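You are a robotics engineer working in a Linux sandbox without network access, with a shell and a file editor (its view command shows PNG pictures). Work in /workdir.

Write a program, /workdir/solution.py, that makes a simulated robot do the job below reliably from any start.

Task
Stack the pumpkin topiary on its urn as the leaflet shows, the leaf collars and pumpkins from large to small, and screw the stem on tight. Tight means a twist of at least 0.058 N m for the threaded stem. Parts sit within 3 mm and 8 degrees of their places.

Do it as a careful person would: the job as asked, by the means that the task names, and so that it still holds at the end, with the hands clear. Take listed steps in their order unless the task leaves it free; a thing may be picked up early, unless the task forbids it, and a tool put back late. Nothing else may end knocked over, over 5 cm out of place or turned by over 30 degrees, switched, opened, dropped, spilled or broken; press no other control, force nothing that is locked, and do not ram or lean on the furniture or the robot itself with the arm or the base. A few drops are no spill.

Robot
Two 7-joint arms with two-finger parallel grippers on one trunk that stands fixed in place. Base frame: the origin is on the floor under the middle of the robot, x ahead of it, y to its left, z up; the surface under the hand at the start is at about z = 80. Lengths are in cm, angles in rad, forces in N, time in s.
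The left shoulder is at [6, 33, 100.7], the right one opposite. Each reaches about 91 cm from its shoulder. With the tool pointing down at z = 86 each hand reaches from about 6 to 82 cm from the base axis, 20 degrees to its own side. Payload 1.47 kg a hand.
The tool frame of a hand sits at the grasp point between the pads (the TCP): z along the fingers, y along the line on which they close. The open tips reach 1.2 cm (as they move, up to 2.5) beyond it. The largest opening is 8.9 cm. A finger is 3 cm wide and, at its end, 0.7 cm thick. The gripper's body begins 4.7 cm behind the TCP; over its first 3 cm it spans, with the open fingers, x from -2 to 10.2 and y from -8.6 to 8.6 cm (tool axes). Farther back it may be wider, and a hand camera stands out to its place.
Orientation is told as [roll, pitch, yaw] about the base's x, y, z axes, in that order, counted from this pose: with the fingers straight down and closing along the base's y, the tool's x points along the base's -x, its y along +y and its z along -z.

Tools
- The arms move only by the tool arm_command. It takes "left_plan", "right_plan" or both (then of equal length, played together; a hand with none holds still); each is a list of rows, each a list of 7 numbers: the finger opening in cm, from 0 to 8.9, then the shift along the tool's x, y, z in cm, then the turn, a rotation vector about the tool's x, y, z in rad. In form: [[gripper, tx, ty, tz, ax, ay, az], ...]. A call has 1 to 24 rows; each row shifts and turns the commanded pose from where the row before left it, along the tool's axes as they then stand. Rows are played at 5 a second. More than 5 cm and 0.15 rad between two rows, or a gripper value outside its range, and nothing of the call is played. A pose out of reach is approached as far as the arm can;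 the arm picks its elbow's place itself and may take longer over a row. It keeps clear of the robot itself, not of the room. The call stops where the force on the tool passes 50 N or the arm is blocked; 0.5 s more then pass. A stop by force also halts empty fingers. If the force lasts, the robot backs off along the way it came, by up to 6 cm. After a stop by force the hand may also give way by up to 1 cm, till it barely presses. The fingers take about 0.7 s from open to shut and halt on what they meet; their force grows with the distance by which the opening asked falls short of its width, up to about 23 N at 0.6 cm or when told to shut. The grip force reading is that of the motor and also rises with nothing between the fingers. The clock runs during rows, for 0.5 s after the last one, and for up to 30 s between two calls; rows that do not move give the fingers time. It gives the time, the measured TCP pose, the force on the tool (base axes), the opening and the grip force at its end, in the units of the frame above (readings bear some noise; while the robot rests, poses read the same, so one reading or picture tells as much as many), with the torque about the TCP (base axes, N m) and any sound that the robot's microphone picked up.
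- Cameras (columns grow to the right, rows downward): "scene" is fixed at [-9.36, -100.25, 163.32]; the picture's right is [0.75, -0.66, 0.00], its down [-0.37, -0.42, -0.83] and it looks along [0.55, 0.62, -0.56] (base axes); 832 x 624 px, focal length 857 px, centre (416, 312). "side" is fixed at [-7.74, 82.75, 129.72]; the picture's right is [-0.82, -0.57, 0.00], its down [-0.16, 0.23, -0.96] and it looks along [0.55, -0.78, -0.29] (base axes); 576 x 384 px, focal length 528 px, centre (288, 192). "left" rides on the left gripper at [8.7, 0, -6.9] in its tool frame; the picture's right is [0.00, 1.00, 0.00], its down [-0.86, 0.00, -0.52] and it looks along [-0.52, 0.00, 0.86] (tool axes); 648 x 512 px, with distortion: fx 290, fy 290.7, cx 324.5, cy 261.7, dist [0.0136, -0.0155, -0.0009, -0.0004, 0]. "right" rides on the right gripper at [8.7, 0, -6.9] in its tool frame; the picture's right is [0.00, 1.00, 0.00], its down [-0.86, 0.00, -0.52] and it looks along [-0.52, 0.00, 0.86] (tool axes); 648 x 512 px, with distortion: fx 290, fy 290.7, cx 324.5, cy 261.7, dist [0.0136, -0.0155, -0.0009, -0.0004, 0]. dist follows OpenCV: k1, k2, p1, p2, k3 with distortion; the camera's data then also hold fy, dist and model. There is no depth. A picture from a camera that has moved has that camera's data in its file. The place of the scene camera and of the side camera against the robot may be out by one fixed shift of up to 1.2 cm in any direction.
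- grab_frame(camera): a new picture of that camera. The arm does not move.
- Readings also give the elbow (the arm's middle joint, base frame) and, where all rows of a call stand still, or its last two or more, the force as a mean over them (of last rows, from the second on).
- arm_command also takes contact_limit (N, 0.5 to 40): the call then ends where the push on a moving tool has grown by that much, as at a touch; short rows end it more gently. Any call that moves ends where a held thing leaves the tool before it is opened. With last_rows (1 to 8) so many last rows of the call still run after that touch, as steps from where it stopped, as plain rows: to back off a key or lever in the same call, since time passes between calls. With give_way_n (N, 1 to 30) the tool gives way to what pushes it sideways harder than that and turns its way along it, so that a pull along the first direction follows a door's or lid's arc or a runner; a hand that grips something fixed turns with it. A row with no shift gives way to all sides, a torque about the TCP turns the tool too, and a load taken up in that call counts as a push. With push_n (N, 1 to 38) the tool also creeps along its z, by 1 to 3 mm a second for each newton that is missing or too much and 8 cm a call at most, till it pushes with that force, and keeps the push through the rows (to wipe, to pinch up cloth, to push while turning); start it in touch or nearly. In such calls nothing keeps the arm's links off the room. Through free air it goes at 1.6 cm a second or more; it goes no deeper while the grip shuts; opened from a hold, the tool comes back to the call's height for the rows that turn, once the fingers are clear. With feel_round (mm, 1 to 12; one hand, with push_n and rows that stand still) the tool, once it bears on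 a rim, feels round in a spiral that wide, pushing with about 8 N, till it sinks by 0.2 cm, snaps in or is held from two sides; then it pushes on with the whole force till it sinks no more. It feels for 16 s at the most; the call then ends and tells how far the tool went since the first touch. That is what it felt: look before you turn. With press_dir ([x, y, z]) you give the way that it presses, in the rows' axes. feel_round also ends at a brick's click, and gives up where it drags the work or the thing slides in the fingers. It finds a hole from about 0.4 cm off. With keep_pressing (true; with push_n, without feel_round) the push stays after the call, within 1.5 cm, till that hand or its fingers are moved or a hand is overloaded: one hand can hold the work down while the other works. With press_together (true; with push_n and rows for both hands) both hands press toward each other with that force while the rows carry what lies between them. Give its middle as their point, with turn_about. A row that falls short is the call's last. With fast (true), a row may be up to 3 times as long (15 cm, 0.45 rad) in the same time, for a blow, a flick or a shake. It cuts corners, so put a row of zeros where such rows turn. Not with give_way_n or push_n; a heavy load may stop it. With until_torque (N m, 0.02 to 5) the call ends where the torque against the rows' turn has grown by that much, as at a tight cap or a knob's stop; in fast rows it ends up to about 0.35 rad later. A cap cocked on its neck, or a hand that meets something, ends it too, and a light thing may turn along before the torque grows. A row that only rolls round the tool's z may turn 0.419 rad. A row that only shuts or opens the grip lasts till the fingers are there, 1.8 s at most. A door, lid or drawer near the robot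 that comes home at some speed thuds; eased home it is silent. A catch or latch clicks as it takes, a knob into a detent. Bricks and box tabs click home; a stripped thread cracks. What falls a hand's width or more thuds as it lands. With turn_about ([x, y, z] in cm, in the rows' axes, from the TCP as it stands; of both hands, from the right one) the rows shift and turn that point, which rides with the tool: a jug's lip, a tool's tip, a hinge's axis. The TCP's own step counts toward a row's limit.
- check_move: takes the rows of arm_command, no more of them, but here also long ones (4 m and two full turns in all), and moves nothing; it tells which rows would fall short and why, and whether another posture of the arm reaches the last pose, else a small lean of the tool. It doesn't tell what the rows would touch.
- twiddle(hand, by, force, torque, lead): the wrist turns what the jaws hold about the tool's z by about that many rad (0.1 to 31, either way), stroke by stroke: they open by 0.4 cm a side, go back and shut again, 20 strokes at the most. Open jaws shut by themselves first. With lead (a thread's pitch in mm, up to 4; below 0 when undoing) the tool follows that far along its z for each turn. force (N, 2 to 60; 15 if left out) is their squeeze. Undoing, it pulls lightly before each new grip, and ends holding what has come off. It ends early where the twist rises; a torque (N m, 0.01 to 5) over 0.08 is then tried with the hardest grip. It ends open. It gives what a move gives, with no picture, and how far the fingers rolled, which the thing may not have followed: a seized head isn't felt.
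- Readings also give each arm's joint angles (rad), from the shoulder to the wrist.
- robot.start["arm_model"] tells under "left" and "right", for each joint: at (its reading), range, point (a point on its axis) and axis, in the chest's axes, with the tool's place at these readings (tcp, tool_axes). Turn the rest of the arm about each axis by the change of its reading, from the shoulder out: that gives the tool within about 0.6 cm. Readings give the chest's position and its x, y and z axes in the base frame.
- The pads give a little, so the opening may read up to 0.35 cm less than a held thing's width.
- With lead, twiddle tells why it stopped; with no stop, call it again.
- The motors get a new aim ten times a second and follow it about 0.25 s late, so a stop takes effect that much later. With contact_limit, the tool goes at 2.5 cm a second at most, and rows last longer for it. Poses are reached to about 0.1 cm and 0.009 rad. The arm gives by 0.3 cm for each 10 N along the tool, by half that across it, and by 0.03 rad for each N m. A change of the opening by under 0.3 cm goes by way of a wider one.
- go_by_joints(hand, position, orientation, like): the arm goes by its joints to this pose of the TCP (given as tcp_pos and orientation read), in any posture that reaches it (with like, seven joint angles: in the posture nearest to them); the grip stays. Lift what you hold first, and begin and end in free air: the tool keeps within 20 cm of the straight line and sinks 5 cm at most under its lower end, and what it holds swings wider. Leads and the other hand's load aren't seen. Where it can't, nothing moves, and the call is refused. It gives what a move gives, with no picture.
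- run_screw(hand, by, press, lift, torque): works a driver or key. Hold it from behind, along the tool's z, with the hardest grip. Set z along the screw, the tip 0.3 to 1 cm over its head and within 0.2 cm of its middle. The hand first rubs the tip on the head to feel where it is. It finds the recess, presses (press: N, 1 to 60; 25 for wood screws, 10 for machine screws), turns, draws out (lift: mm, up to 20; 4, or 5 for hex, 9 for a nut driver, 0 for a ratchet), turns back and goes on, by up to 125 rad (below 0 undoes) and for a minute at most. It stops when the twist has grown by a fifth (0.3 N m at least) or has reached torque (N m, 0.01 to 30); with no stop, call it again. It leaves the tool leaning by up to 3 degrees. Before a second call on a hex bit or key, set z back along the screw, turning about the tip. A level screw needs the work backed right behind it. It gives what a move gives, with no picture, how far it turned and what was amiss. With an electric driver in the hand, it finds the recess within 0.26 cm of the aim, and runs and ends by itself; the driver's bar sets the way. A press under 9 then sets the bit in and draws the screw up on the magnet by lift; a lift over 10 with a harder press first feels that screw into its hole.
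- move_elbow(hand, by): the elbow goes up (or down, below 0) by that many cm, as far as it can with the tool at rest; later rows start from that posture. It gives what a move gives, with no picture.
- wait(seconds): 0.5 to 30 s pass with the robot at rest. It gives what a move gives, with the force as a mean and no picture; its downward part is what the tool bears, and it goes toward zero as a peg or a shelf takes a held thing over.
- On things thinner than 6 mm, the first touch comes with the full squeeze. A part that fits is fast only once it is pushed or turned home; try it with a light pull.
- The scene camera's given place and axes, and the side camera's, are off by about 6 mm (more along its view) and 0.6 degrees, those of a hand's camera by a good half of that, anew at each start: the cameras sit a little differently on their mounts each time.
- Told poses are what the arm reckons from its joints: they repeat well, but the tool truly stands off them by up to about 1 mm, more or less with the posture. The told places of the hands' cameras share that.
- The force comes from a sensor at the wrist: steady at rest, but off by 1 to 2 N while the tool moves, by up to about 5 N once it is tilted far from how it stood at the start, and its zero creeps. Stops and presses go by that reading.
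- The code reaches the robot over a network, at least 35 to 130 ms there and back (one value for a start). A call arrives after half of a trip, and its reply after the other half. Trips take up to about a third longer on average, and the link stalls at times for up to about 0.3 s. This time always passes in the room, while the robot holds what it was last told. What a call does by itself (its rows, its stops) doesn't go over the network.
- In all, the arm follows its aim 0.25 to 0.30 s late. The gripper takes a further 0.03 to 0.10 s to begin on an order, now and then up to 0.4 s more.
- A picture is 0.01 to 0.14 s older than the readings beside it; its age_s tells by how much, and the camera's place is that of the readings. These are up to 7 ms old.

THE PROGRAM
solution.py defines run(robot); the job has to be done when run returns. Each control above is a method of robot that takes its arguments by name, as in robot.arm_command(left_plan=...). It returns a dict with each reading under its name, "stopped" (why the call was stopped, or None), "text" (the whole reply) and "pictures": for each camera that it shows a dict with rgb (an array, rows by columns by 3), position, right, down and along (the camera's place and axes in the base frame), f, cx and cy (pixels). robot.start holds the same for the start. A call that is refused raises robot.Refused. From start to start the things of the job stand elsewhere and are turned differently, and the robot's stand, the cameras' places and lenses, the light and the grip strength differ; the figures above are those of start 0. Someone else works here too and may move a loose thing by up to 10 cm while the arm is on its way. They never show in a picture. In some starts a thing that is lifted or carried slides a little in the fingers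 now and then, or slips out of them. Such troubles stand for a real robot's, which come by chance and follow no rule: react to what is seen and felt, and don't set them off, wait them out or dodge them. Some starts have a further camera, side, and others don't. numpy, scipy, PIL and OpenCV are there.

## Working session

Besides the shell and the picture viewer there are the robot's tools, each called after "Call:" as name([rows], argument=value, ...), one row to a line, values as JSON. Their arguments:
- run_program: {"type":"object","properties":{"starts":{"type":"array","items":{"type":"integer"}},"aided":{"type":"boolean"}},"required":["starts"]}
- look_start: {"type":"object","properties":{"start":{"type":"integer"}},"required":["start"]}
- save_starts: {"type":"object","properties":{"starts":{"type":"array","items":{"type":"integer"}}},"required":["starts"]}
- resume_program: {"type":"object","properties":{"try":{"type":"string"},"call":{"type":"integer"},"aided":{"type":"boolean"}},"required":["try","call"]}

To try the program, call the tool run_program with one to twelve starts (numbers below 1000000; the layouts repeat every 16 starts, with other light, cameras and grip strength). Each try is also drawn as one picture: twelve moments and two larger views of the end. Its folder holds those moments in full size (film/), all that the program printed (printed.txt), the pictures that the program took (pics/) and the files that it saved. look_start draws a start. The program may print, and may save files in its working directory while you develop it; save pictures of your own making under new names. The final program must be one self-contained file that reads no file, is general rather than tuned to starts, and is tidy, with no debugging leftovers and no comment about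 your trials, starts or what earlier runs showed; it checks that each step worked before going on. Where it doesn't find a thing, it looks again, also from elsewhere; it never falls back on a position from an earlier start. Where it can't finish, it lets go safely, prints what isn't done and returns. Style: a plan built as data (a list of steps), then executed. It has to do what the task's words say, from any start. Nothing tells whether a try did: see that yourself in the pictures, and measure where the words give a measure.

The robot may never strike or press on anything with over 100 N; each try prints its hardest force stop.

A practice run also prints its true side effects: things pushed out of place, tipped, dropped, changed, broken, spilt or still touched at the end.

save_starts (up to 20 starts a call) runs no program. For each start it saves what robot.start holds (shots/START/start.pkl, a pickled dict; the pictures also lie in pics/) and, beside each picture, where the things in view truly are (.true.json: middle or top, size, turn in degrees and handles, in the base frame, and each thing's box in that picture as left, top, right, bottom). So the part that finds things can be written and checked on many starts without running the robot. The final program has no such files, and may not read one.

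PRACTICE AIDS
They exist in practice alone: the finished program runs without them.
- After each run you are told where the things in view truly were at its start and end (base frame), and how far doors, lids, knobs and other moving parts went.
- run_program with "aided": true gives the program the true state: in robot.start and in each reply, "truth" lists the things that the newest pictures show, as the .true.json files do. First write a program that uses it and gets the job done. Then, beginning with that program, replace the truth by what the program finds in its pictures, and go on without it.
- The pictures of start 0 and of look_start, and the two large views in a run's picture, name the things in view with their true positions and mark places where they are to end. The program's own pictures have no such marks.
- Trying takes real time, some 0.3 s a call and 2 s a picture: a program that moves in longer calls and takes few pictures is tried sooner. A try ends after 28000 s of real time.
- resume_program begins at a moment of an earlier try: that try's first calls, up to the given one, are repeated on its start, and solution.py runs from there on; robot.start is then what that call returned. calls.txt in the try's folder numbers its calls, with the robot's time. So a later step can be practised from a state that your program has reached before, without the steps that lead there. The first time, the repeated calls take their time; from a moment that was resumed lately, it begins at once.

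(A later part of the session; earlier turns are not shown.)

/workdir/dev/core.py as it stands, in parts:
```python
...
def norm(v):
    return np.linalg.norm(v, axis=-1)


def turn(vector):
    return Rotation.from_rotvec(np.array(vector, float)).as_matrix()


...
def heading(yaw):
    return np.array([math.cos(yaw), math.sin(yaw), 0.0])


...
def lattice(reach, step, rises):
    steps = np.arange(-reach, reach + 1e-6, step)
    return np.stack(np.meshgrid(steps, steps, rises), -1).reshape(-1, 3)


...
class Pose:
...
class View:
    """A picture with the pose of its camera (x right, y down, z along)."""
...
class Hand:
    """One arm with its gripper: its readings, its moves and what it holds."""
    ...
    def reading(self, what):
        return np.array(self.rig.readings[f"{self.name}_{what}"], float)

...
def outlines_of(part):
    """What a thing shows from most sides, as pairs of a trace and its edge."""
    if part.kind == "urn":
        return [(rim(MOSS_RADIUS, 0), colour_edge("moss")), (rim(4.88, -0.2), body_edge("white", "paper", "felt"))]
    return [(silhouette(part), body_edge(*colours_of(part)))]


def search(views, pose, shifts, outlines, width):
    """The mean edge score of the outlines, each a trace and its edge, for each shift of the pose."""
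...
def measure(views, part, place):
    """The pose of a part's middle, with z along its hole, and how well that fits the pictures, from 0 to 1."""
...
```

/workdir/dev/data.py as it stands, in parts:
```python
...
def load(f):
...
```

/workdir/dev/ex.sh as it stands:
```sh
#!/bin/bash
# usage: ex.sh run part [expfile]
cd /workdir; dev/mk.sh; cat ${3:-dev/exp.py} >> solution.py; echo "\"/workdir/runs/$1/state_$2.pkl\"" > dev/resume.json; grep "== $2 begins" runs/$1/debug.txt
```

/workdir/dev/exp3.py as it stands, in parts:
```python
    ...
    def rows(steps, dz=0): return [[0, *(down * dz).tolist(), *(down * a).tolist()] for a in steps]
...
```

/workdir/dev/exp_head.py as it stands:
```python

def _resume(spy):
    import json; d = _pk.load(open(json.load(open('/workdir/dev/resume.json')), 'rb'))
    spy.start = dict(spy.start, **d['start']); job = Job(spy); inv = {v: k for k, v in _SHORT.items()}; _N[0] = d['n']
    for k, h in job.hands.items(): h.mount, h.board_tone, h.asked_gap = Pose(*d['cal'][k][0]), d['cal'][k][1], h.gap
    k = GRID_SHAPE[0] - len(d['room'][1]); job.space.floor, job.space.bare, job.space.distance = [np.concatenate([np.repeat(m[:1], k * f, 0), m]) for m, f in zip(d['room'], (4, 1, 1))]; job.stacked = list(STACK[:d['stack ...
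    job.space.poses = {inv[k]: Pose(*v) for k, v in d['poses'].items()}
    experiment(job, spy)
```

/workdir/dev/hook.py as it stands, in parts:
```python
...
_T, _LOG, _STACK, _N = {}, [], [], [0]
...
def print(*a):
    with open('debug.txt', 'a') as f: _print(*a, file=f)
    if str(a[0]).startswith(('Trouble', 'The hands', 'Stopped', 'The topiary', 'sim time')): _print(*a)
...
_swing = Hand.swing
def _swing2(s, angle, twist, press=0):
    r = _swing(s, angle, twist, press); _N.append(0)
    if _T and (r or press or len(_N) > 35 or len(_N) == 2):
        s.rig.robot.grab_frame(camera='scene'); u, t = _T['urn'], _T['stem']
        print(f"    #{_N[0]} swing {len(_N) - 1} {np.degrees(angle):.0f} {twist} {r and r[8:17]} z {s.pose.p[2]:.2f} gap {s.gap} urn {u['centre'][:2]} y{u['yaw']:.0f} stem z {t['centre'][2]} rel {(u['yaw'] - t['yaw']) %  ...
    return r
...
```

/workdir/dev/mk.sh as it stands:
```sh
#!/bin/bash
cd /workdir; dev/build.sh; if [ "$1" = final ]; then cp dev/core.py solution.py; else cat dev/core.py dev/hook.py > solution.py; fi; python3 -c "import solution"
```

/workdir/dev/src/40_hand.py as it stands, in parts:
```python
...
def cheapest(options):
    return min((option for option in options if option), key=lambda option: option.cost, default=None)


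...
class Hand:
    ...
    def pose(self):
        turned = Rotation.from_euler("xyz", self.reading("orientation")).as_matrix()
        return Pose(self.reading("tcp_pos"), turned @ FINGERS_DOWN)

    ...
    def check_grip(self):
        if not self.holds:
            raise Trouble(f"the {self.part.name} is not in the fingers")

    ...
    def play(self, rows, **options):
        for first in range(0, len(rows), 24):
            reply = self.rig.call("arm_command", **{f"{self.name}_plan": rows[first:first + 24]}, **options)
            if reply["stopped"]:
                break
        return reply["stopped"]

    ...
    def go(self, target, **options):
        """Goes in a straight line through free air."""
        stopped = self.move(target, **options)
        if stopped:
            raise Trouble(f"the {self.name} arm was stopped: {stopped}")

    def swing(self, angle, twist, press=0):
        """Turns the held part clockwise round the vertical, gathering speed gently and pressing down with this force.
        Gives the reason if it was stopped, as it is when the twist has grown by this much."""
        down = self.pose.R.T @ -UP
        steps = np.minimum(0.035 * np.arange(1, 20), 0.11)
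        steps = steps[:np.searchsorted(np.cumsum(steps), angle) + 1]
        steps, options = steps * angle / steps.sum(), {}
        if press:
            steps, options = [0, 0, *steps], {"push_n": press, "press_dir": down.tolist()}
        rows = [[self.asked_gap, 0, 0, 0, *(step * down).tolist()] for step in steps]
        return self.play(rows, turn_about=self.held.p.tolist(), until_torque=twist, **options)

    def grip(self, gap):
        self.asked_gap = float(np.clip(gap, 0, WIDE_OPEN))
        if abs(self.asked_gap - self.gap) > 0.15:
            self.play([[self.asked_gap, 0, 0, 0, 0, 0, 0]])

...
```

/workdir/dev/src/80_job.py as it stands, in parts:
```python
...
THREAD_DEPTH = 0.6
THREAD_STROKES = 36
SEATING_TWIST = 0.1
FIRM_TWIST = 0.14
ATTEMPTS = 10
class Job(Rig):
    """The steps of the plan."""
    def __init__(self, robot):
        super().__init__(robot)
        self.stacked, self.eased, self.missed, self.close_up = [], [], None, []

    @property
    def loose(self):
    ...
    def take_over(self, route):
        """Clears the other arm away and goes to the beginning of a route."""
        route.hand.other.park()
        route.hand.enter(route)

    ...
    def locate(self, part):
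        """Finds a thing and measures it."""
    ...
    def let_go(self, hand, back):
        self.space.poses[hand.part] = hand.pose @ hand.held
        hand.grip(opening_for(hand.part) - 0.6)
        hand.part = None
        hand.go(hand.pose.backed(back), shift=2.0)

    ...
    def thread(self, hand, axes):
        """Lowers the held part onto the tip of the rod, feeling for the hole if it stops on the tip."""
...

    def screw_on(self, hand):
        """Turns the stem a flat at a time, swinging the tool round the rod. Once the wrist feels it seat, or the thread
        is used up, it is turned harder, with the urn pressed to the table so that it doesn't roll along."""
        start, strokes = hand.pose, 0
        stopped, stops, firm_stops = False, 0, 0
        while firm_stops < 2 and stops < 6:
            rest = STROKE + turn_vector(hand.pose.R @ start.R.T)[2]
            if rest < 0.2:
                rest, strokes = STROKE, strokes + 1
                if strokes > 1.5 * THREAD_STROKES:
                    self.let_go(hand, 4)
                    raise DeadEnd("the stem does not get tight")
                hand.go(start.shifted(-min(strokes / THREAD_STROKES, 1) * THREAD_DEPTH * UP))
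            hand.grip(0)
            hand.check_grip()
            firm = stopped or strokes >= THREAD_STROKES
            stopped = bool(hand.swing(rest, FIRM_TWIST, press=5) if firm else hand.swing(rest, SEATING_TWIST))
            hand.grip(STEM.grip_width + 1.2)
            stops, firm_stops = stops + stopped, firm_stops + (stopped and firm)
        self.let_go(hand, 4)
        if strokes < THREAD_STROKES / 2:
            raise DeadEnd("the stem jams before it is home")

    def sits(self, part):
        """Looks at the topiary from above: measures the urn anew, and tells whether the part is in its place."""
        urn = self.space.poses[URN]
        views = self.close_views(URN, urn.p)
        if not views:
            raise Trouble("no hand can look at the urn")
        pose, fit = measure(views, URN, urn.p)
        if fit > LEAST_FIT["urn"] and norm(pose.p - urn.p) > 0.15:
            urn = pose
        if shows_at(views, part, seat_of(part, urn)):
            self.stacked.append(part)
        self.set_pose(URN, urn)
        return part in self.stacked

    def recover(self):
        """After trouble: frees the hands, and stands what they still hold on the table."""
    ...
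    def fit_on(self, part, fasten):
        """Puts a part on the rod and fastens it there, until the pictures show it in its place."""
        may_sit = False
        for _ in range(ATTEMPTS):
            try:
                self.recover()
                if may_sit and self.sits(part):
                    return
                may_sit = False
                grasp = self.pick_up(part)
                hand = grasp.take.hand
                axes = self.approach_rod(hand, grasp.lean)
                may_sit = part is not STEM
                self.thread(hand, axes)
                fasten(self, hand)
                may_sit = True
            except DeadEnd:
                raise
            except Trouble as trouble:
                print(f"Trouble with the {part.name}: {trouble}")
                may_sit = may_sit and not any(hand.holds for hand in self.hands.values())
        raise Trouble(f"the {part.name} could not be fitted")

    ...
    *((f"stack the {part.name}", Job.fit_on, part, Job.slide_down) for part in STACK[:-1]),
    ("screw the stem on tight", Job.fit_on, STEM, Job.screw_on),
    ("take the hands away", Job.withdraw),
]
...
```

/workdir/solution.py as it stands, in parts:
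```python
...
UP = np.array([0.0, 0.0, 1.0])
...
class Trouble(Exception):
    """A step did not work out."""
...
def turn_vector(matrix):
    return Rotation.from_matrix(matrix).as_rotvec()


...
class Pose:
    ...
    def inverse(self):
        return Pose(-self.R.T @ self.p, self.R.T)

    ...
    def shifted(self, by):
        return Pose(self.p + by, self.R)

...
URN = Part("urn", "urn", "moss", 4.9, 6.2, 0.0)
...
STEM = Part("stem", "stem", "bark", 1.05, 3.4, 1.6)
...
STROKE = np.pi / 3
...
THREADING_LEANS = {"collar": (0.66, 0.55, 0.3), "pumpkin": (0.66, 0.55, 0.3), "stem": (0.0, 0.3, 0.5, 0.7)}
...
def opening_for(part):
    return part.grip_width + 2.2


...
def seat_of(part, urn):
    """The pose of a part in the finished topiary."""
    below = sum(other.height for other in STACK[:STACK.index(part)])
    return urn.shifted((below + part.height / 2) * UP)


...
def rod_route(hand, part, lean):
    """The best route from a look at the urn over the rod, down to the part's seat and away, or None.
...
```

```bash
cd /workdir && python3 - <<'E'
def sub(f,a,b):
    p='dev/src/'+f; s=open(p).read(); assert s.count(a)==1,(f,a,s.count(a)); open(p,'w').write(s.replace(a,b))
sub('40_hand.py','''        Gives the reason if it was stopped, as it is when the twist has grown by this much."""''','''        It stops once the twist has grown by this much, and tells whether it did."""''')
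sub('40_hand.py','''        return self.play(rows, turn_about=self.held.p.tolist(), until_torque=twist, **options)
''','''        stopped = self.play(rows, turn_about=self.held.p.tolist(), until_torque=twist, **options)
        if stopped and "torque" not in stopped:
            raise Trouble(f"the {self.name} arm was stopped: {stopped}")
        return bool(stopped)
''')
f='80_job.py'
s=open('dev/src/'+f).read()
a=s.index('    def screw_on(self, hand):'); b=s.index('    def sits(self, part):')
s=s[:a]+'''    def screw_on(self, hand, depth=THREAD_DEPTH):
        """Turns the stem a flat at a time, swinging the tool round the rod and following it down by this depth.
        Near the thread's end the hand presses the urn to the table, so that it doesn't roll along. The stem is tight
        when the wrist has felt it seat and then, in or after a firm stroke, feels it hold again."""
        start, stops, last_stroke = hand.pose, [False], max(self.strokes, THREAD_STROKES) + 3
        try:
            while not (stops[-1] and any(stops[-3:-1])):
                rest = STROKE + turn_vector(hand.pose.R @ start.R.T)[2]
                if rest < 0.3:
                    rest, self.strokes = STROKE, self.strokes + 1
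                    if self.strokes > last_stroke:
                        raise Trouble("the stem does not get tight")
                    hand.go(start.shifted(-min(self.strokes / THREAD_STROKES, 1) * depth * UP))
                hand.grip(0)
                hand.check_grip()
                press = 5 if stops[-1] or self.strokes >= THREAD_STROKES else 0
                stops.append(hand.swing(rest, FIRM_TWIST if stops[-1] else SEATING_TWIST, press))
                hand.grip(STEM.grip_width + 1.2)
        finally:
            self.let_go(hand, 4)
        if self.strokes < 0.8 * THREAD_STROKES:
            raise Trouble("the stem jams before it is home")
        self.tight = True

    def screw_further(self):
        """Takes hold of the stem where it sits on the rod and turns it on."""
        urn = self.locate(URN)
        route = cheapest(rod_route(hand, STEM, lean) for hand, lean in product(self.free_hands, THREADING_LEANS["stem"]))
        if route is None:
            raise Trouble("no hand gets to the stem")
        hand, (_, over, near, at, *_) = route.hand, route.poses
        hand.grip(opening_for(STEM))
        self.take_over(route)
        hand.go(over, contact_limit=6)
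        hand.go(near, contact_limit=6)
        hand.go(at, shift=0.4, contact_limit=4)
        hand.part, hand.held = STEM, at.inverse() @ seat_of(STEM, urn)
        self.screw_on(hand, depth=0)

    def make_tight(self):
        """Goes on screwing if the stem was not yet felt to be tight."""
        for _ in range(4):
            try:
                if not self.tight:
                    self.recover()
                    self.screw_further()
                return
            except Trouble as trouble:
                print(f"Trouble with the stem: {trouble}")
        raise Trouble("the stem could not be made tight")

'''+s[b:]
open('dev/src/'+f,'w').write(s)
sub(f,'''        self.stacked, self.eased, self.missed, self.close_up = [], [], None, []
''','''        self.stacked, self.eased, self.missed, self.close_up = [], [], None, []
        self.strokes, self.tight = 0, False
''')
sub(f,'''                may_sit = part is not STEM
                self.thread(hand, axes)
                fasten(self, hand)
                may_sit = True
''','''                may_sit = True
                self.thread(hand, axes)
                fasten(self, hand)
''')
sub(f,'''    ("screw the stem on tight", Job.fit_on, STEM, Job.screw_on),
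''','''    ("screw the stem on", Job.fit_on, STEM, Job.screw_on),
    ("make sure that the stem is tight", Job.make_tight),
''')
h=open('dev/hook.py').read()
h=h.replace("{r and r[8:17]}","{r} {str(s.rig.readings['stopped'])[8:17]}")
open('dev/hook.py','w').write(h)
E
dev/mk.sh final; grep -nE '^.{121,}$' solution.py; dev/ex.sh 047_start211 stem /dev/null
```

```text
1654:        route = cheapest(rod_route(hand, STEM, lean) for hand, lean in product(self.free_hands, THREADING_LEANS["stem"]))
== stem begins after call 313
```

```bash
cd /workdir && python3 - <<'E'
def sub(f,a,b):
    p='dev/src/'+f; s=open(p).read(); assert s.count(a)==1,(f,a,s.count(a)); open(p,'w').write(s.replace(a,b))
sub('80_job.py','''        route = cheapest(rod_route(hand, STEM, lean) for hand, lean in product(self.free_hands, THREADING_LEANS["stem"]))
''','''        route = cheapest(rod_route(hand, STEM, lean) for hand in self.free_hands for lean in THREADING_LEANS["stem"])
''')
E
dev/mk.sh; cat > dev/t_stemfp.py <<'E'
import sys,glob,pickle; sys.path.insert(0,'/workdir/dev')
from core import *
for f in sorted(glob.glob('/workdir/runs/0[234][1379]_*/log.pkl')):
    L=pickle.load(open(f,'rb')); out=[]
    for tag in ('fit_on pS/sits pS','fit_on stem/sits stem'):
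        es=[e for e in L if e['tag'].startswith(tag)][-3:]
        if len(es)<3: continue
        V=[View(dict(e['pic'],rgb=cv2.imdecode(e['pic']['rgb'],1)),Pose(*e['mount']),e['tone'],e['gap']) for e in es]
        urn=Pose(*es[0]['poses']['urn']); pose,fit=measure(V,URN,urn.p)
        if fit>.3 and norm(pose.p-urn.p)>.15: urn=pose
        for dz in ((0,) if 'pS' in tag else (0,-.6)):
            sh=lattice(3,.25,[0]); sc=search(V,seat_of(STEM,urn).shifted(dz*UP),sh,outlines_of(STEM),2.5)
            out.append('%s %.2f/%.2f'%(tag[-4:],sc[norm(sh)<.4].max(),sc[norm(sh)>1].max()))
    if out: print(f[14:27],*out)
E
python3 dev/t_stemfp.py
```

```text
021_start44/l stem 0.69/0.40 stem 0.54/0.38
029_start48/l s pS 0.31/0.34 stem 0.71/0.35 stem 0.55/0.38
029_start54/l s pS 0.33/0.36 stem 0.72/0.37 stem 0.56/0.36
029_start56/l s pS 0.32/0.32 stem 0.65/0.32 stem 0.50/0.33
029_start57/l s pS 0.30/0.35 stem 0.77/0.35 stem 0.59/0.35
029_start59/l s pS 0.31/0.34 stem 0.69/0.33 stem 0.56/0.36
029_start60/l s pS 0.33/0.37 stem 0.69/0.40 stem 0.55/0.36
031_start49/l s pS 0.32/0.31 stem 0.61/0.29 stem 0.51/0.30
031_start50/l s pS 0.34/0.37 stem 0.61/0.34 stem 0.48/0.35
031_start51/l s pS 0.29/0.32 stem 0.65/0.30 stem 0.48/0.32
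031_start53/l s pS 0.34/0.34 stem 0.73/0.34 stem 0.54/0.35
031_start61/l s pS 0.33/0.41 stem 0.63/0.40 stem 0.55/0.36
031_start63/l s pS 0.31/0.33 stem 0.71/0.31 stem 0.52/0.35
043_start200/ s pS 0.34/0.34 stem 0.63/0.34 stem 0.54/0.35
043_start201/ s pS 0.33/0.33 stem 0.70/0.37 stem 0.51/0.35
043_start202/ s pS 0.31/0.41 stem 0.68/0.41 stem 0.57/0.37
043_start203/ s pS 0.33/0.36 stem 0.73/0.35 stem 0.52/0.36
043_start204/ s pS 0.32/0.38 stem 0.70/0.33 stem 0.55/0.34
043_start205/ s pS 0.35/0.39 stem 0.63/0.42 stem 0.59/0.38
043_start206/ s pS 0.34/0.35 stem 0.77/0.32 stem 0.56/0.33
043_start207/ s pS 0.33/0.33 stem 0.70/0.32 stem 0.53/0.33
047_start211/ s pS 0.31/0.30
```

Call:
resume_program(try="047_start211", call=313, aided=true)

```text
start 211: the program ran to its end; ended at 948 s after 238 calls; force stops 0; side effects: none; picture: runs/048_start211/film.png
truly, at the start (base frame, cm): topiary urn middle [70.2, -13.7, 91.5], turned 180.0 degrees; leaf collar middle [75.2, -42.2, 81.7], turned 111.0 degrees; large topiary pumpkin middle [56.0, -15.0, 82.2], turned -37.0 degrees; leaf collar middle [68.7, -24.1, 80.8], turned -81.0 degrees; middle-sized topiary pumpkin middle [48.6, 4.1, 81.9], turned 161.0 degrees; leaf collar middle [58.4, -51.1, 81.7], turned -168.0 degrees; small topiary pumpkin middle [57.0, -25.2, 81.6], turned -130.0 degrees; threaded stem middle [65.1, -36.1, 82.6], turned -19.0 degrees; topiary pumpkin board middle [66.5, 6.6, 80.4], turned -95.0 degrees
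truly, at the end (base frame, cm): topiary urn middle [69.5, -12.3, 91.5], turned 81.0 degrees; leaf collar middle [69.6, -12.3, 86.8], turned 39.0 degrees; large topiary pumpkin middle [69.5, -12.3, 89.8], turned -151.0 degrees; leaf collar middle [69.5, -12.3, 92.8], turned -151.0 degrees; middle-sized topiary pumpkin middle [69.6, -12.3, 95.5], turned 29.0 degrees; leaf collar middle [69.5, -12.4, 98.2], turned 137.0 degrees; small topiary pumpkin middle [69.6, -12.3, 100.6], turned 125.0 degrees; threaded stem middle [69.5, -12.3, 103.9], turned -99.0 degrees
truly, parts that move: lantern door turns from 0 (shut) to 120 (open) degrees: 0 at the start, 0 to 0 on the way, 0 at the end; middle bench drawer slides from 0 (shut) to 360 (open) mm: 0 at the start, 0 to 0 on the way, 0 at the end; left bench drawer slides from 0 (shut) to 360 (open) mm: 0 at the start, 0 to 0 on the way, 0 at the end; right bench drawer slides from 0 (shut) to 360 (open) mm: 0 at the start, 0 to 0 on the way, 0 at the end
Trouble with the stem: the stem does not get tight
sim time 948.3 calls 551 pics 12 cpu 7
```

```bash
cd /workdir && grep -v "HELD\|carry" runs/048*/debug.txt | cut -c1-200
```

```text
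== stem begins after call 313
  #321 measured stem [ 65.06 -36.06  82.61] tilt 1 fit 0.84 | err [-0.04  0.04  0.01] tilt 0
  threading_grasp right lean 0.5 cost 2.0+2.9 to [ 70.1  -16.69 109.59] 1.2s
    #324 shows take stem True 0.69/0.39 true off 0.1
    #333 shows approach_rod urn True 0.58/0.29 true off 0.1
    #336 thread arm_command  stop=stopped in row 8 (right hand): LIMIT was asked; the commande z=106.24 F=[ 0.4 -0.4  1. ] Tz=-0.07 gap=1.59 []
    #339 swing 1 60 0.1 False  z 106.25 gap 1.59 urn [70.1, -13.6] y180 stem z 104.5 rel 214
    #476 swing 35 60 0.1 False  z 105.67 gap 1.57 urn [70.2, -13.6] y179 stem z 103.9 rel 101
    #481 swing 36 60 0.1 False  z 105.69 gap 1.57 urn [70.4, -13.7] y175 stem z 103.9 rel 157
    #486 swing 37 60 0.1 True in row 13 z 105.53 gap 1.59 urn [70.1, -13.8] y169 stem z 103.9 rel 173
    #491 swing 38 60 0.14 False  z 105.45 gap 1.57 urn [70.4, -13.4] y162 stem z 103.9 rel 176
    #496 swing 39 60 0.1 False  z 105.20 gap 1.57 urn [70.9, -13.9] y135 stem z 103.9 rel 177
    #501 swing 40 60 0.1 False  z 105.57 gap 1.59 urn [69.6, -12.6] y81 stem z 104.0 rel 177
Trouble with the stem: the stem does not get tight
  #516 measured urn [ 69.44 -12.29  86.  ] tilt 0 fit 0.56 | err [-0.06  0.01 -5.5 ] tilt 0
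    #516 shows sits stem True 0.68/0.33 true off 0.1
  #524 measured urn [ 69.42 -12.28  86.  ] tilt 0 fit 0.58 | err [-0.08  0.02 -5.5 ] tilt 0
    #535 swing 41 60 0.1 True in row 5  z 105.65 gap 1.59 urn [69.5, -12.4] y81 stem z 103.9 rel 178
    #539 swing 42 57 0.14 False  z 105.50 gap 1.57 urn [69.5, -12.3] y80 stem z 103.9 rel 179
    #544 swing 43 60 0.1 True in row 6  z 105.39 gap 1.59 urn [69.5, -12.3] y80 stem z 103.9 rel 179
sim time 948.3 calls 551 pics 12 cpu 7
```

```bash
cd /workdir && sed -i 's/press = 5 if stops\[-1\] or self.strokes >= THREAD_STROKES else 0/press = 5 if stops[-1] or self.strokes >= THREAD_STROKES - 1 else 0/' dev/src/80_job.py; dev/ex.sh 047_start211 stem /dev/null; grep "== stem begins" runs/029_start56/debug.txt runs/029_start60/debug.txt runs/031_start61/debug.txt runs/043_start203/debug.txt runs/043_start204/debug.txt runs/043_start207/debug.txt
```

```text
== stem begins after call 313
runs/029_start56/debug.txt:== stem begins after call 348
runs/029_start60/debug.txt:== stem begins after call 380
runs/031_start61/debug.txt:== stem begins after call 371
runs/043_start203/debug.txt:== stem begins after call 366
runs/043_start204/debug.txt:== stem begins after call 386
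runs/043_start207/debug.txt:== stem begins after call 402
```

Call:
resume_program(try="047_start211", call=313, aided=true)

```text
start 211: the program ran to its end; ended at 954 s after 239 calls; force stops 0; side effects: none; picture: runs/049_start211/film.png
truly, at the start (base frame, cm): topiary urn middle [70.2, -13.7, 91.5], turned 180.0 degrees; leaf collar middle [75.2, -42.2, 81.7], turned 111.0 degrees; large topiary pumpkin middle [56.0, -15.0, 82.2], turned -37.0 degrees; leaf collar middle [68.7, -24.1, 80.8], turned -81.0 degrees; middle-sized topiary pumpkin middle [48.6, 4.1, 81.9], turned 161.0 degrees; leaf collar middle [58.4, -51.1, 81.7], turned -168.0 degrees; small topiary pumpkin middle [57.0, -25.2, 81.6], turned -130.0 degrees; threaded stem middle [65.1, -36.1, 82.6], turned -19.0 degrees; topiary pumpkin board middle [66.5, 6.6, 80.4], turned -95.0 degrees
truly, at the end (base frame, cm): topiary urn middle [71.5, -13.2, 91.5], turned 35.0 degrees; leaf collar middle [71.6, -13.3, 86.8], turned -7.0 degrees; large topiary pumpkin middle [71.5, -13.2, 89.8], turned 163.0 degrees; leaf collar middle [71.5, -13.3, 92.8], turned 163.0 degrees; middle-sized topiary pumpkin middle [71.6, -13.3, 95.5], turned -17.0 degrees; leaf collar middle [71.5, -13.3, 98.2], turned 91.0 degrees; small topiary pumpkin middle [71.6, -13.2, 100.6], turned 78.0 degrees; threaded stem middle [71.5, -13.2, 103.9], turned -141.0 degrees
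truly, parts that move: middle bench drawer slides from 0 (shut) to 360 (open) mm: 0 at the start, 0 to 0 on the way, 0 at the end; lantern door turns from 0 (shut) to 120 (open) degrees: 0 at the start, 0 to 0 on the way, 0 at the end
Trouble with the stem: the stem does not get tight
sim time 953.5 calls 552 pics 12 cpu 7
```

```bash
cd /workdir && grep "swing\|Trouble" runs/049*/debug.txt | cut -c1-200; dev/ex.sh 029_start56 stem /dev/null
```

```text
    #339 swing 1 60 0.1 False  z 106.20 gap 1.59 urn [70.1, -13.6] y180 stem z 104.5 rel 214
    #476 swing 35 60 0.1 False  z 105.57 gap 1.59 urn [70.2, -13.6] y179 stem z 103.9 rel 93
    #481 swing 36 60 0.1 False  z 105.62 gap 1.59 urn [70.2, -13.6] y179 stem z 103.9 rel 153
    #486 swing 37 60 0.1 False  z 105.35 gap 1.57 urn [70.6, -13.7] y156 stem z 103.9 rel 168
    #491 swing 38 60 0.1 False  z 105.48 gap 1.59 urn [70.4, -13.6] y107 stem z 103.9 rel 168
    #496 swing 39 60 0.1 False  z 105.52 gap 1.57 urn [70.2, -12.9] y68 stem z 103.9 rel 169
    #501 swing 40 60 0.1 True in row 10 z 105.14 gap 1.57 urn [70.4, -12.7] y65 stem z 103.9 rel 170
    #505 swing 41 33 0.14 False  z 105.12 gap 1.57 urn [71.4, -13.4] y37 stem z 103.9 rel 170
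Trouble with the stem: the stem does not get tight
    #539 swing 42 60 0.1 True in row 13 z 105.50 gap 1.57 urn [71.6, -13.3] y36 stem z 103.9 rel 174
    #544 swing 43 60 0.14 True in row 13 z 105.49 gap 1.57 urn [71.5, -13.2] y35 stem z 103.9 rel 176
== stem begins after call 348
```

```bash
cd /workdir && cat > dev/exp_gyr.py <<'E'
def experiment(job, spy):
    L = _pk.load(open('/workdir/runs/049_start211/log.pkl', 'rb'))
    e = [e for e in L if e['part'] == 'stem'][1]
    hand = job.hands[e['cam']]; hand.part, hand.held = STEM, Pose(*e['held']); hand.asked_gap = 2.8
    def truth():
        spy.grab_frame(camera='scene'); u, t = _T['urn'], _T['stem']
        return np.array(t['centre']), u['yaw'], t['yaw']
    start = hand.pose; c0, u0, s0 = truth(); rng = np.random.default_rng(1)
    print('grip', hand.reading('grip_force'), 'offset', (start @ hand.held).p - c0)
    for k in range(2):
        hand.go(start); hand.grip(0); print('grip', hand.reading('grip_force')); r = _swing(hand, STROKE, 0.1, 10); hand.grip(2.8); c, u, s = truth(); print('first', r, c, u, (u - s) % 360)
    for k in range(36):
        press = (5, 10, 15)[k % 3]; off = (0.0, 0.12)[k // 3 % 2] * heading(rng.uniform(0, 7))
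        c, u, s = truth()
        turn_by = np.radians(((s - s0 + 30) % 60) - 30 + rng.uniform(-8, 8))
        mid = (start @ hand.held).p; Rz = turn([0, 0, turn_by])
        hand.go(Pose(mid + Rz @ (start.p - mid) + (c - c0) * (1, 1, 0) + off, Rz @ start.R))
        z0 = hand.pose.p[2]; hand.grip(0); g = hand.gap
        try: r = _swing(hand, 0.75, 0.14, press)
        except Trouble as t: r = str(t)
        row = str(job.readings['stopped'])[8:17]; z = hand.pose.p[2]; hand.grip(2.8); c2, u2, s2 = truth()
        print(f'press {press:2} off {norm(off):.2f} gap {g} {r} {row} dz {z - z0:.2f} urn turn {(u2 - u + 180) % 360 - 180:.0f} shift {norm(c2 - c):.1f} rel {(u2 - s2) % 360:.0f}')
E
cat dev/exp_head.py dev/exp_gyr.py > /tmp/e.py; dev/ex.sh 047_start211 stem /tmp/e.py; sed -n 474,482p runs/049_start211/calls.txt
```

```text
== stem begins after call 313
474 817.9 s arm_command
475 821.5 s arm_command
476 821.6 s grab_frame
477 823.5 s arm_command
478 825.8 s arm_command
479 826.8 s arm_command
480 830.0 s arm_command
481 830.1 s grab_frame
482 831.6 s arm_command
```

Call:
resume_program(try="049_start211", call=478, aided=true)

```text
start 211: the program ran to its end; ended at 1102 s after 227 calls; force stops 0; side effects: none; picture: runs/050_start211/film.png
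truly, at the start (base frame, cm): topiary urn middle [70.2, -13.7, 91.5], turned 180.0 degrees; leaf collar middle [75.2, -42.2, 81.7], turned 111.0 degrees; large topiary pumpkin middle [56.0, -15.0, 82.2], turned -37.0 degrees; leaf collar middle [68.7, -24.1, 80.8], turned -81.0 degrees; middle-sized topiary pumpkin middle [48.6, 4.1, 81.9], turned 161.0 degrees; leaf collar middle [58.4, -51.1, 81.7], turned -168.0 degrees; small topiary pumpkin middle [57.0, -25.2, 81.6], turned -130.0 degrees; threaded stem middle [65.1, -36.1, 82.6], turned -19.0 degrees; topiary pumpkin board middle [66.5, 6.6, 80.4], turned -95.0 degrees
truly, at the end (base frame, cm): topiary urn middle [68.1, -8.5, 91.5], turned -3.0 degrees; leaf collar middle [68.1, -8.6, 86.8], turned -45.0 degrees; large topiary pumpkin middle [68.1, -8.5, 89.8], turned 125.0 degrees; leaf collar middle [68.0, -8.5, 92.8], turned 125.0 degrees; middle-sized topiary pumpkin middle [68.1, -8.6, 95.5], turned -55.0 degrees; leaf collar middle [68.0, -8.5, 98.2], turned 52.0 degrees; small topiary pumpkin middle [68.1, -8.5, 100.6], turned 40.0 degrees; threaded stem middle [68.1, -8.5, 103.9], turned 145.0 degrees; topiary pumpkin board middle [66.5, 6.6, 80.4], turned -95.0 degrees; topiary leaflet middle [92.5, -17.0, 93.3], turned -90.0 degrees; topiary collar board middle [69.0, -40.5, 80.4], turned -90.0 degrees; lantern door middle [106.1, -3.2, 92.6], turned to 0.0 degrees (shut 0.0, open 120.0); middle bench drawer middle [50.7, -19.0, 66.9], slid to 0.0 (shut 0.0, open 36.0); mini pumpkin middle [61.7, 28.0, 83.6], turned 118.0 degrees; mini pumpkin middle [68.0, 29.5, 83.6], turned -5.0 degrees
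truly, parts that move: middle bench drawer slides from 0 (shut) to 360 (open) mm: 0 at the start, 0 to 0 on the way, 0 at the end; lantern door turns from 0 (shut) to 120 (open) degrees: 0 at the start, 0 to 0 on the way, 0 at the end
sim time 1101.5 calls 540 pics 0 cpu 2
```

```bash
cd /workdir && grep -v "^ " runs/050*/debug.txt | sort -s -k1,4 | cut -c1-200
```

```text
first False [ 70.2 -13.6 103.9] 179.0 163.0
first True [ 70.1 -12.8 103.9] 168.0 174.0
grip 0.0 offset [-0.1  -0.   -0.03]
grip 22.7
grip 23.3
press  5 off 0.00 gap 1.59 False  dz 0.08 urn turn -4 shift 0.2 rel 181
press  5 off 0.00 gap 2.0 False  dz 0.51 urn turn 1 shift 0.0 rel 186
press  5 off 0.00 gap 1.59 False  dz 0.08 urn turn -19 shift 0.5 rel 211
press  5 off 0.00 gap 1.92 True in row 5  dz 0.84 urn turn -1 shift 0.0 rel 210
press  5 off 0.00 gap 1.92 False  dz 0.41 urn turn -1 shift 0.1 rel 209
press  5 off 0.00 gap 1.92 False  dz 0.63 urn turn -17 shift 1.1 rel 212
press  5 off 0.12 gap 2.0 False  dz 0.35 urn turn 0 shift 0.0 rel 182
press  5 off 0.12 gap 2.0 False  dz 0.60 urn turn -19 shift 1.2 rel 211
press  5 off 0.12 gap 1.97 False  dz 0.67 urn turn -14 shift 0.9 rel 211
press  5 off 0.12 gap 1.81 False  dz 0.44 urn turn 1 shift 0.0 rel 210
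press  5 off 0.12 gap 1.92 False  dz 0.63 urn turn -20 shift 1.3 rel 212
press  5 off 0.12 gap 1.57 True in row 5  dz -0.03 urn turn -2 shift 0.1 rel 212
press 10 off 0.00 gap 1.65 False  dz 0.25 urn turn 0 shift 0.0 rel 182
press 10 off 0.00 gap 2.0 False  dz 0.24 urn turn -4 shift 0.3 rel 189
press 10 off 0.00 gap 1.59 True in row 6  dz 0.02 urn turn -3 shift 0.3 rel 211
press 10 off 0.00 gap 1.59 True in row 5  dz 0.35 urn turn -3 shift 0.2 rel 210
press 10 off 0.00 gap 2.05 True in row 5  dz 0.14 urn turn 2 shift 0.1 rel 212
press 10 off 0.00 gap 1.57 True in row 5  dz 0.31 urn turn 0 shift 0.0 rel 212
press 10 off 0.12 gap 1.65 False  dz 0.12 urn turn 0 shift 0.0 rel 184
press 10 off 0.12 gap 1.59 False  dz 0.36 urn turn -16 shift 1.0 rel 211
press 10 off 0.12 gap 1.59 False  dz -0.02 urn turn -26 shift 1.1 rel 211
press 10 off 0.12 gap 1.67 False  dz 0.40 urn turn 0 shift 0.0 rel 210
press 10 off 0.12 gap 1.59 False  dz 0.16 urn turn -22 shift 1.0 rel 213
press 10 off 0.12 gap 1.59 False  dz -0.24 urn turn 0 shift 0.0 rel 212
press 15 off 0.00 gap 2.05 False  dz 0.19 urn turn 0 shift 0.0 rel 182
press 15 off 0.00 gap 2.05 False  dz 0.22 urn turn 0 shift 0.0 rel 210
press 15 off 0.00 gap 1.59 False  dz -0.22 urn turn 0 shift 0.0 rel 211
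press 15 off 0.00 gap 1.57 False  dz -0.03 urn turn -1 shift 0.0 rel 209
press 15 off 0.00 gap 1.57 False  dz 0.24 urn turn -1 shift 0.1 rel 212
press 15 off 0.00 gap 1.57 True in row 5  dz -0.05 urn turn 0 shift 0.0 rel 212
press 15 off 0.12 gap 1.89 False  dz 0.33 urn turn -2 shift 0.1 rel 184
press 15 off 0.12 gap 1.59 True in row 7  dz 0.50 urn turn 0 shift 0.0 rel 211
press 15 off 0.12 gap 1.92 False  dz 0.16 urn turn 0 shift 0.1 rel 210
press 15 off 0.12 gap 1.97 False  dz 0.19 urn turn 0 shift 0.0 rel 210
press 15 off 0.12 gap 1.81 False  dz 0.23 urn turn 0 shift 0.0 rel 212
press 15 off 0.12 gap 1.67 True in row 5  dz 0.47 urn turn 0 shift 0.0 rel 212
sim time 1101.5 calls 540 pics 0 cpu 2
```

```bash
cd /workdir && grep -c heard runs/050*/debug.txt; grep -v "^ " runs/050*/debug.txt | head -24 | cut -c1-200; grep "^ " runs/050*/debug.txt | head -5 | cut -c1-300
```

```text
0
grip 0.0 offset [-0.1  -0.   -0.03]
grip 22.7
first False [ 70.2 -13.6 103.9] 179.0 163.0
grip 23.3
first True [ 70.1 -12.8 103.9] 168.0 174.0
press  5 off 0.00 gap 1.59 False  dz 0.08 urn turn -4 shift 0.2 rel 181
press 10 off 0.00 gap 1.65 False  dz 0.25 urn turn 0 shift 0.0 rel 182
press 15 off 0.00 gap 2.05 False  dz 0.19 urn turn 0 shift 0.0 rel 182
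press  5 off 0.12 gap 2.0 False  dz 0.35 urn turn 0 shift 0.0 rel 182
press 10 off 0.12 gap 1.65 False  dz 0.12 urn turn 0 shift 0.0 rel 184
press 15 off 0.12 gap 1.89 False  dz 0.33 urn turn -2 shift 0.1 rel 184
press  5 off 0.00 gap 2.0 False  dz 0.51 urn turn 1 shift 0.0 rel 186
press 10 off 0.00 gap 2.0 False  dz 0.24 urn turn -4 shift 0.3 rel 189
press 15 off 0.00 gap 2.05 False  dz 0.22 urn turn 0 shift 0.0 rel 210
press  5 off 0.12 gap 2.0 False  dz 0.60 urn turn -19 shift 1.2 rel 211
press 10 off 0.12 gap 1.59 False  dz 0.36 urn turn -16 shift 1.0 rel 211
press 15 off 0.12 gap 1.59 True in row 7  dz 0.50 urn turn 0 shift 0.0 rel 211
press  5 off 0.00 gap 1.59 False  dz 0.08 urn turn -19 shift 0.5 rel 211
press 10 off 0.00 gap 1.59 True in row 6  dz 0.02 urn turn -3 shift 0.3 rel 211
press 15 off 0.00 gap 1.59 False  dz -0.22 urn turn 0 shift 0.0 rel 211
press  5 off 0.12 gap 1.97 False  dz 0.67 urn turn -14 shift 0.9 rel 211
press 10 off 0.12 gap 1.59 False  dz -0.02 urn turn -26 shift 1.1 rel 211
press 15 off 0.12 gap 1.92 False  dz 0.16 urn turn 0 shift 0.1 rel 210
press  5 off 0.00 gap 1.92 True in row 5  dz 0.84 urn turn -1 shift 0.0 rel 210
```

```bash
cd /workdir && sed -i 's/press = 5 if stops\[-1\]/press = STEADYING_PRESS if stops[-1]/; s/^FIRM_TWIST = 0.14/FIRM_TWIST = 0.14\nSTEADYING_PRESS = 12/' dev/src/80_job.py && cat > dev/exp_gyr.py <<'E'
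def experiment(job, spy):
    global STEADYING_PRESS
    L = _pk.load(open(LOGF, 'rb'))
    e = [e for e in L if e['part'] == 'stem'][1]
    hand = job.hands[e['cam']]; hand.part, hand.held = STEM, Pose(*e['held']); hand.asked_gap = 2.8
    def truth():
        spy.grab_frame(camera='scene'); u, t = _T['urn'], _T['stem']
        return np.array(t['centre']), u['yaw'], t['yaw']
    start = hand.pose; c0, u0, s0 = truth(); rng = np.random.default_rng(1); rel0 = (u0 - s0) % 360
    job.let_go = lambda h, b: h.grip(2.8)
    out = []
    def swing(s, angle, twist, press=0):
        z0 = s.pose.p[2]; g = s.gap; r = _swing(s, angle, twist, press); row = str(job.readings['stopped'])[15:17]; c, u, st = truth()
        out.append(f'{twist}{"*" + row.strip() if r else "-"} {(u - st - rel0) % 360:.0f} g{g} dz{s.pose.p[2] - z0:.1f} |'); return r
    Hand.swing = swing
    for k in range(TRIALS):
        STEADYING_PRESS = PRESSES[k % len(PRESSES)]
        c, u, s = truth(); here = start.shifted((c - c0) * (1, 1, 0)); hand.go(here)
        job.strokes, job.tight = 35, False; out.clear()
        try: job.screw_on(hand, depth=0)
        except Trouble as t: out.append(str(t))
        c2, u2, s2 = truth()
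        print(f'press {STEADYING_PRESS:2} urn turn {(u2 - u + 180) % 360 - 180:.0f} shift {norm(c2 - c):.1f}:', *out)
        here = start.shifted((c2 - c0) * (1, 1, 0)); mid = (here @ hand.held).p; Rz = turn([0, 0, -STROKE]); swung = Pose(mid + Rz @ (here.p - mid), Rz @ here.R)
        for _ in range(6):
            c, u, s = truth()
            if (u - s - rel0 + 180) % 360 - 180 < 35: break
            hand.go(swung); hand.grip(0); down = hand.pose.R.T @ -UP
            hand.play([[0] * 7] * 2 + [[0, 0, 0, 0, *(-STROKE / 10 * down).tolist()]] * 10, turn_about=hand.held.p.tolist(), push_n=15, press_dir=down.tolist()); hand.grip(2.8)
        hand.go(here); hand.grip(0); hand.grip(2.8)
E
(cat dev/exp_head.py dev/exp_gyr.py; echo "LOGF='/workdir/runs/049_start211/log.pkl'; TRIALS=18; PRESSES=(15,10,5)") > /tmp/e.py; dev/ex.sh 047_start211 stem /tmp/e.py
```

```text
== stem begins after call 313
```

Call:
resume_program(try="049_start211", call=478, aided=true)

```text
start 211: the program ran to its end; ended at 1893 s after 734 calls; force stops 0; side effects: none; picture: runs/051_start211/film.png
truly, at the start (base frame, cm): topiary urn middle [70.2, -13.7, 91.5], turned 180.0 degrees; leaf collar middle [75.2, -42.2, 81.7], turned 111.0 degrees; large topiary pumpkin middle [56.0, -15.0, 82.2], turned -37.0 degrees; leaf collar middle [68.7, -24.1, 80.8], turned -81.0 degrees; middle-sized topiary pumpkin middle [48.6, 4.1, 81.9], turned 161.0 degrees; leaf collar middle [58.4, -51.1, 81.7], turned -168.0 degrees; small topiary pumpkin middle [57.0, -25.2, 81.6], turned -130.0 degrees; threaded stem middle [65.1, -36.1, 82.6], turned -19.0 degrees; topiary pumpkin board middle [66.5, 6.6, 80.4], turned -95.0 degrees
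truly, at the end (base frame, cm): topiary urn middle [72.0, -24.4, 91.5], turned -58.0 degrees; leaf collar middle [71.9, -24.4, 86.8], turned -99.0 degrees; large topiary pumpkin middle [72.0, -24.3, 89.8], turned 71.0 degrees; leaf collar middle [72.0, -24.3, 92.8], turned 73.0 degrees; middle-sized topiary pumpkin middle [72.0, -24.4, 95.5], turned -103.0 degrees; leaf collar middle [72.1, -24.3, 98.2], turned 9.0 degrees; small topiary pumpkin middle [72.1, -24.4, 100.6], turned 0.0 degrees; threaded stem middle [72.0, -24.4, 103.9], turned 127.0 degrees; topiary collar board middle [68.9, -40.9, 80.4], turned -90.0 degrees; topiary leaflet middle [92.5, -17.0, 93.3], turned -90.0 degrees; topiary pumpkin board middle [66.5, 6.6, 80.4], turned -95.0 degrees; middle bench drawer middle [50.7, -19.0, 66.9], slid to 0.0 (shut 0.0, open 36.0); fabric maple leaf middle [75.2, -60.2, 80.0], its own corners [[76.9, -64.2, 80.0], [77.3, -56.4, 80.0], [72.9, -55.8, 80.0], [72.4, -64.3, 80.0]], 100% lying open; fabric maple leaf middle [61.5, -61.3, 80.0], its own corners [[65.6, -59.9, 80.0], [57.8, -58.9, 80.0], [56.9, -63.3, 80.0], [65.4, -64.4, 80.0]], 100% lying open
truly, parts that move: lantern door turns from 0 (shut) to 120 (open) degrees: 0 at the start, 0 to 0 on the way, 0 at the end; middle bench drawer slides from 0 (shut) to 360 (open) mm: 0 at the start, 0 to 0 on the way, 0 at the end
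sim time 1893.2 calls 1047 pics 0 cpu 6
```

```bash
cd /workdir && grep -v "^ " runs/051*/debug.txt | sort -s -k1,2 | cut -c1-260
```

```text
press  5 urn turn -3 shift 0.2: 0.1*8 91 g1.59 dz-0.0 | 0.14*5 91 g1.57 dz-0.0 |
press  5 urn turn 0 shift 0.1: 0.1*4 86 g1.57 dz-0.0 | 0.14*5 87 g1.57 dz-0.0 |
press  5 urn turn -93 shift 2.6: 0.1- 55 g2.05 dz0.3 | 0.1- 65 g1.89 dz0.3 | 0.1- 80 g1.84 dz0.1 | 0.1*11 80 g1.92 dz0.2 | 0.14- 80 g1.59 dz-0.0 | the stem is not in the fingers
press  5 urn turn 0 shift 2.7: the stem is not in the fingers
press  5 urn turn 0 shift 0.1: the stem is not in the fingers
press  5 urn turn 0 shift 3.7: the stem is not in the fingers
press 10 urn turn -62 shift 3.1: 0.1- 61 g2.05 dz0.1 | 0.1- 74 g1.92 dz0.1 | 0.1- 75 g1.97 dz0.2 | 0.1- 92 g1.59 dz0.1 | the right arm was stopped: stopped in row 10 (right hand): the held thing left the tool; the commanded pose is now the measured one
press 10 urn turn -1 shift 3.9: the stem is not in the fingers
press 10 urn turn -6 shift 0.3: 0.1- 72 g1.57 dz-0.0 | 0.1*8 76 g1.97 dz0.3 | 0.14*7 77 g1.59 dz0.0 |
press 10 urn turn 1 shift 3.8: the stem is not in the fingers
press 10 urn turn 0 shift 3.5: the stem is not in the fingers
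press 10 urn turn 0 shift 3.5: the stem is not in the fingers
press 15 urn turn -4 shift 0.3: 0.1- 59 g1.57 dz-0.1 | 0.1- 68 g1.97 dz0.1 | 0.1- 89 g1.97 dz0.1 | 0.1- 88 g1.97 dz0.1 | 0.1*5 92 g1.97 dz0.3 | 0.14*5 92 g1.59 dz0.0 |
press 15 urn turn 1 shift 2.8: the stem is not in the fingers
press 15 urn turn 0 shift 1.0: 0.1- 66 g1.97 dz-0.0 | the right arm was stopped: stopped in row 13 (right hand): the held thing left the tool; the commanded pose is now the measured one
press 15 urn turn 0 shift 0.1: the stem is not in the fingers
press 15 urn turn -1 shift 3.6: the stem is not in the fingers
press 15 urn turn 0 shift 3.6: the stem is not in the fingers
sim time 1893.2 calls 1047 pics 0 cpu 6
```

```bash
cd /workdir; cat > dev/exp_gyr2.py <<'E'
def experiment(job, spy):
    global STEADYING_PRESS
    L = _pk.load(open(LOGF, 'rb'))
    e = [e for e in L if e['part'] == 'stem'][1]
    hand = job.hands[e['cam']]; hand.part, hand.held = STEM, Pose(*e['held']); hand.asked_gap = 2.8
    start = hand.pose; STEADYING_PRESS = PRESS
    def truth():
        spy.grab_frame(camera='scene'); u, t = _T['urn'], _T['stem']
        return np.array(t['centre']), u['yaw'], t['yaw'], u['tilt']
    play = Hand.play
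    def play2(s, rows, **o):
        r = play(s, rows, **o); c, u, st, tilt = truth()
        print(f"{'swing %.2f' % o['until_torque'] if 'until_torque' in o else 'go' if any(rows[0][1:]) else 'grip':10} {str(r)[8:17]:9} ang {-np.degrees(turn_vector(s.pose.R @ start.R.T)[2]):3.0f} axis {(s.pose @ s.held).p - c} gap {s.gap} F {s.reading('force')} T {s.reading('wrist_torque')} urn y{u:.0f} t{tilt} rel {(u - st) % 360:.0f}")
        return r
    Hand.play = play2
    job.strokes = 35
    try: job.screw_on(hand, depth=0)
    except Trouble as t: print(t)
E
(cat dev/exp_head.py dev/exp_gyr2.py; echo "LOGF='/workdir/runs/049_start211/log.pkl'; PRESS=12") > /tmp/e.py; dev/ex.sh 047_start211 stem /tmp/e.py
```

```text
== stem begins after call 313
```

Call:
resume_program(try="049_start211", call=478, aided=true)

```text
start 211: the program ran to its end; ended at 876 s after 44 calls; force stops 0; side effects: none; picture: runs/052_start211/film.png
truly, at the start (base frame, cm): topiary urn middle [70.2, -13.7, 91.5], turned 180.0 degrees; leaf collar middle [75.2, -42.2, 81.7], turned 111.0 degrees; large topiary pumpkin middle [56.0, -15.0, 82.2], turned -37.0 degrees; leaf collar middle [68.7, -24.1, 80.8], turned -81.0 degrees; middle-sized topiary pumpkin middle [48.6, 4.1, 81.9], turned 161.0 degrees; leaf collar middle [58.4, -51.1, 81.7], turned -168.0 degrees; small topiary pumpkin middle [57.0, -25.2, 81.6], turned -130.0 degrees; threaded stem middle [65.1, -36.1, 82.6], turned -19.0 degrees; topiary pumpkin board middle [66.5, 6.6, 80.4], turned -95.0 degrees
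truly, at the end (base frame, cm): topiary urn middle [70.8, -13.8, 91.5], turned 135.0 degrees; leaf collar middle [70.8, -13.8, 86.8], turned 93.0 degrees; large topiary pumpkin middle [70.8, -13.9, 89.8], turned -97.0 degrees; leaf collar middle [70.8, -13.8, 92.8], turned -97.0 degrees; middle-sized topiary pumpkin middle [70.9, -13.8, 95.5], turned 84.0 degrees; leaf collar middle [70.9, -13.8, 98.2], turned -167.0 degrees; small topiary pumpkin middle [70.8, -13.8, 100.6], turned -178.0 degrees; threaded stem middle [70.8, -13.8, 103.9], turned -46.0 degrees; topiary leaflet middle [92.5, -17.0, 93.3], turned -90.0 degrees; topiary pumpkin board middle [66.5, 6.6, 80.4], turned -95.0 degrees; topiary collar board middle [69.0, -40.5, 80.4], turned -90.0 degrees; lantern door middle [106.1, -3.2, 92.6], turned to 0.0 degrees (shut 0.0, open 120.0); middle bench drawer middle [50.7, -19.0, 66.9], slid to 0.0 (shut 0.0, open 36.0)
truly, parts that move: lantern door turns from 0 (shut) to 120 (open) degrees: 0 at the start, 0 to 0 on the way, 0 at the end; middle bench drawer slides from 0 (shut) to 360 (open) mm: 0 at the start, 0 to 0 on the way, 0 at the end
sim time 875.8 calls 357 pics 0 cpu 1
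```

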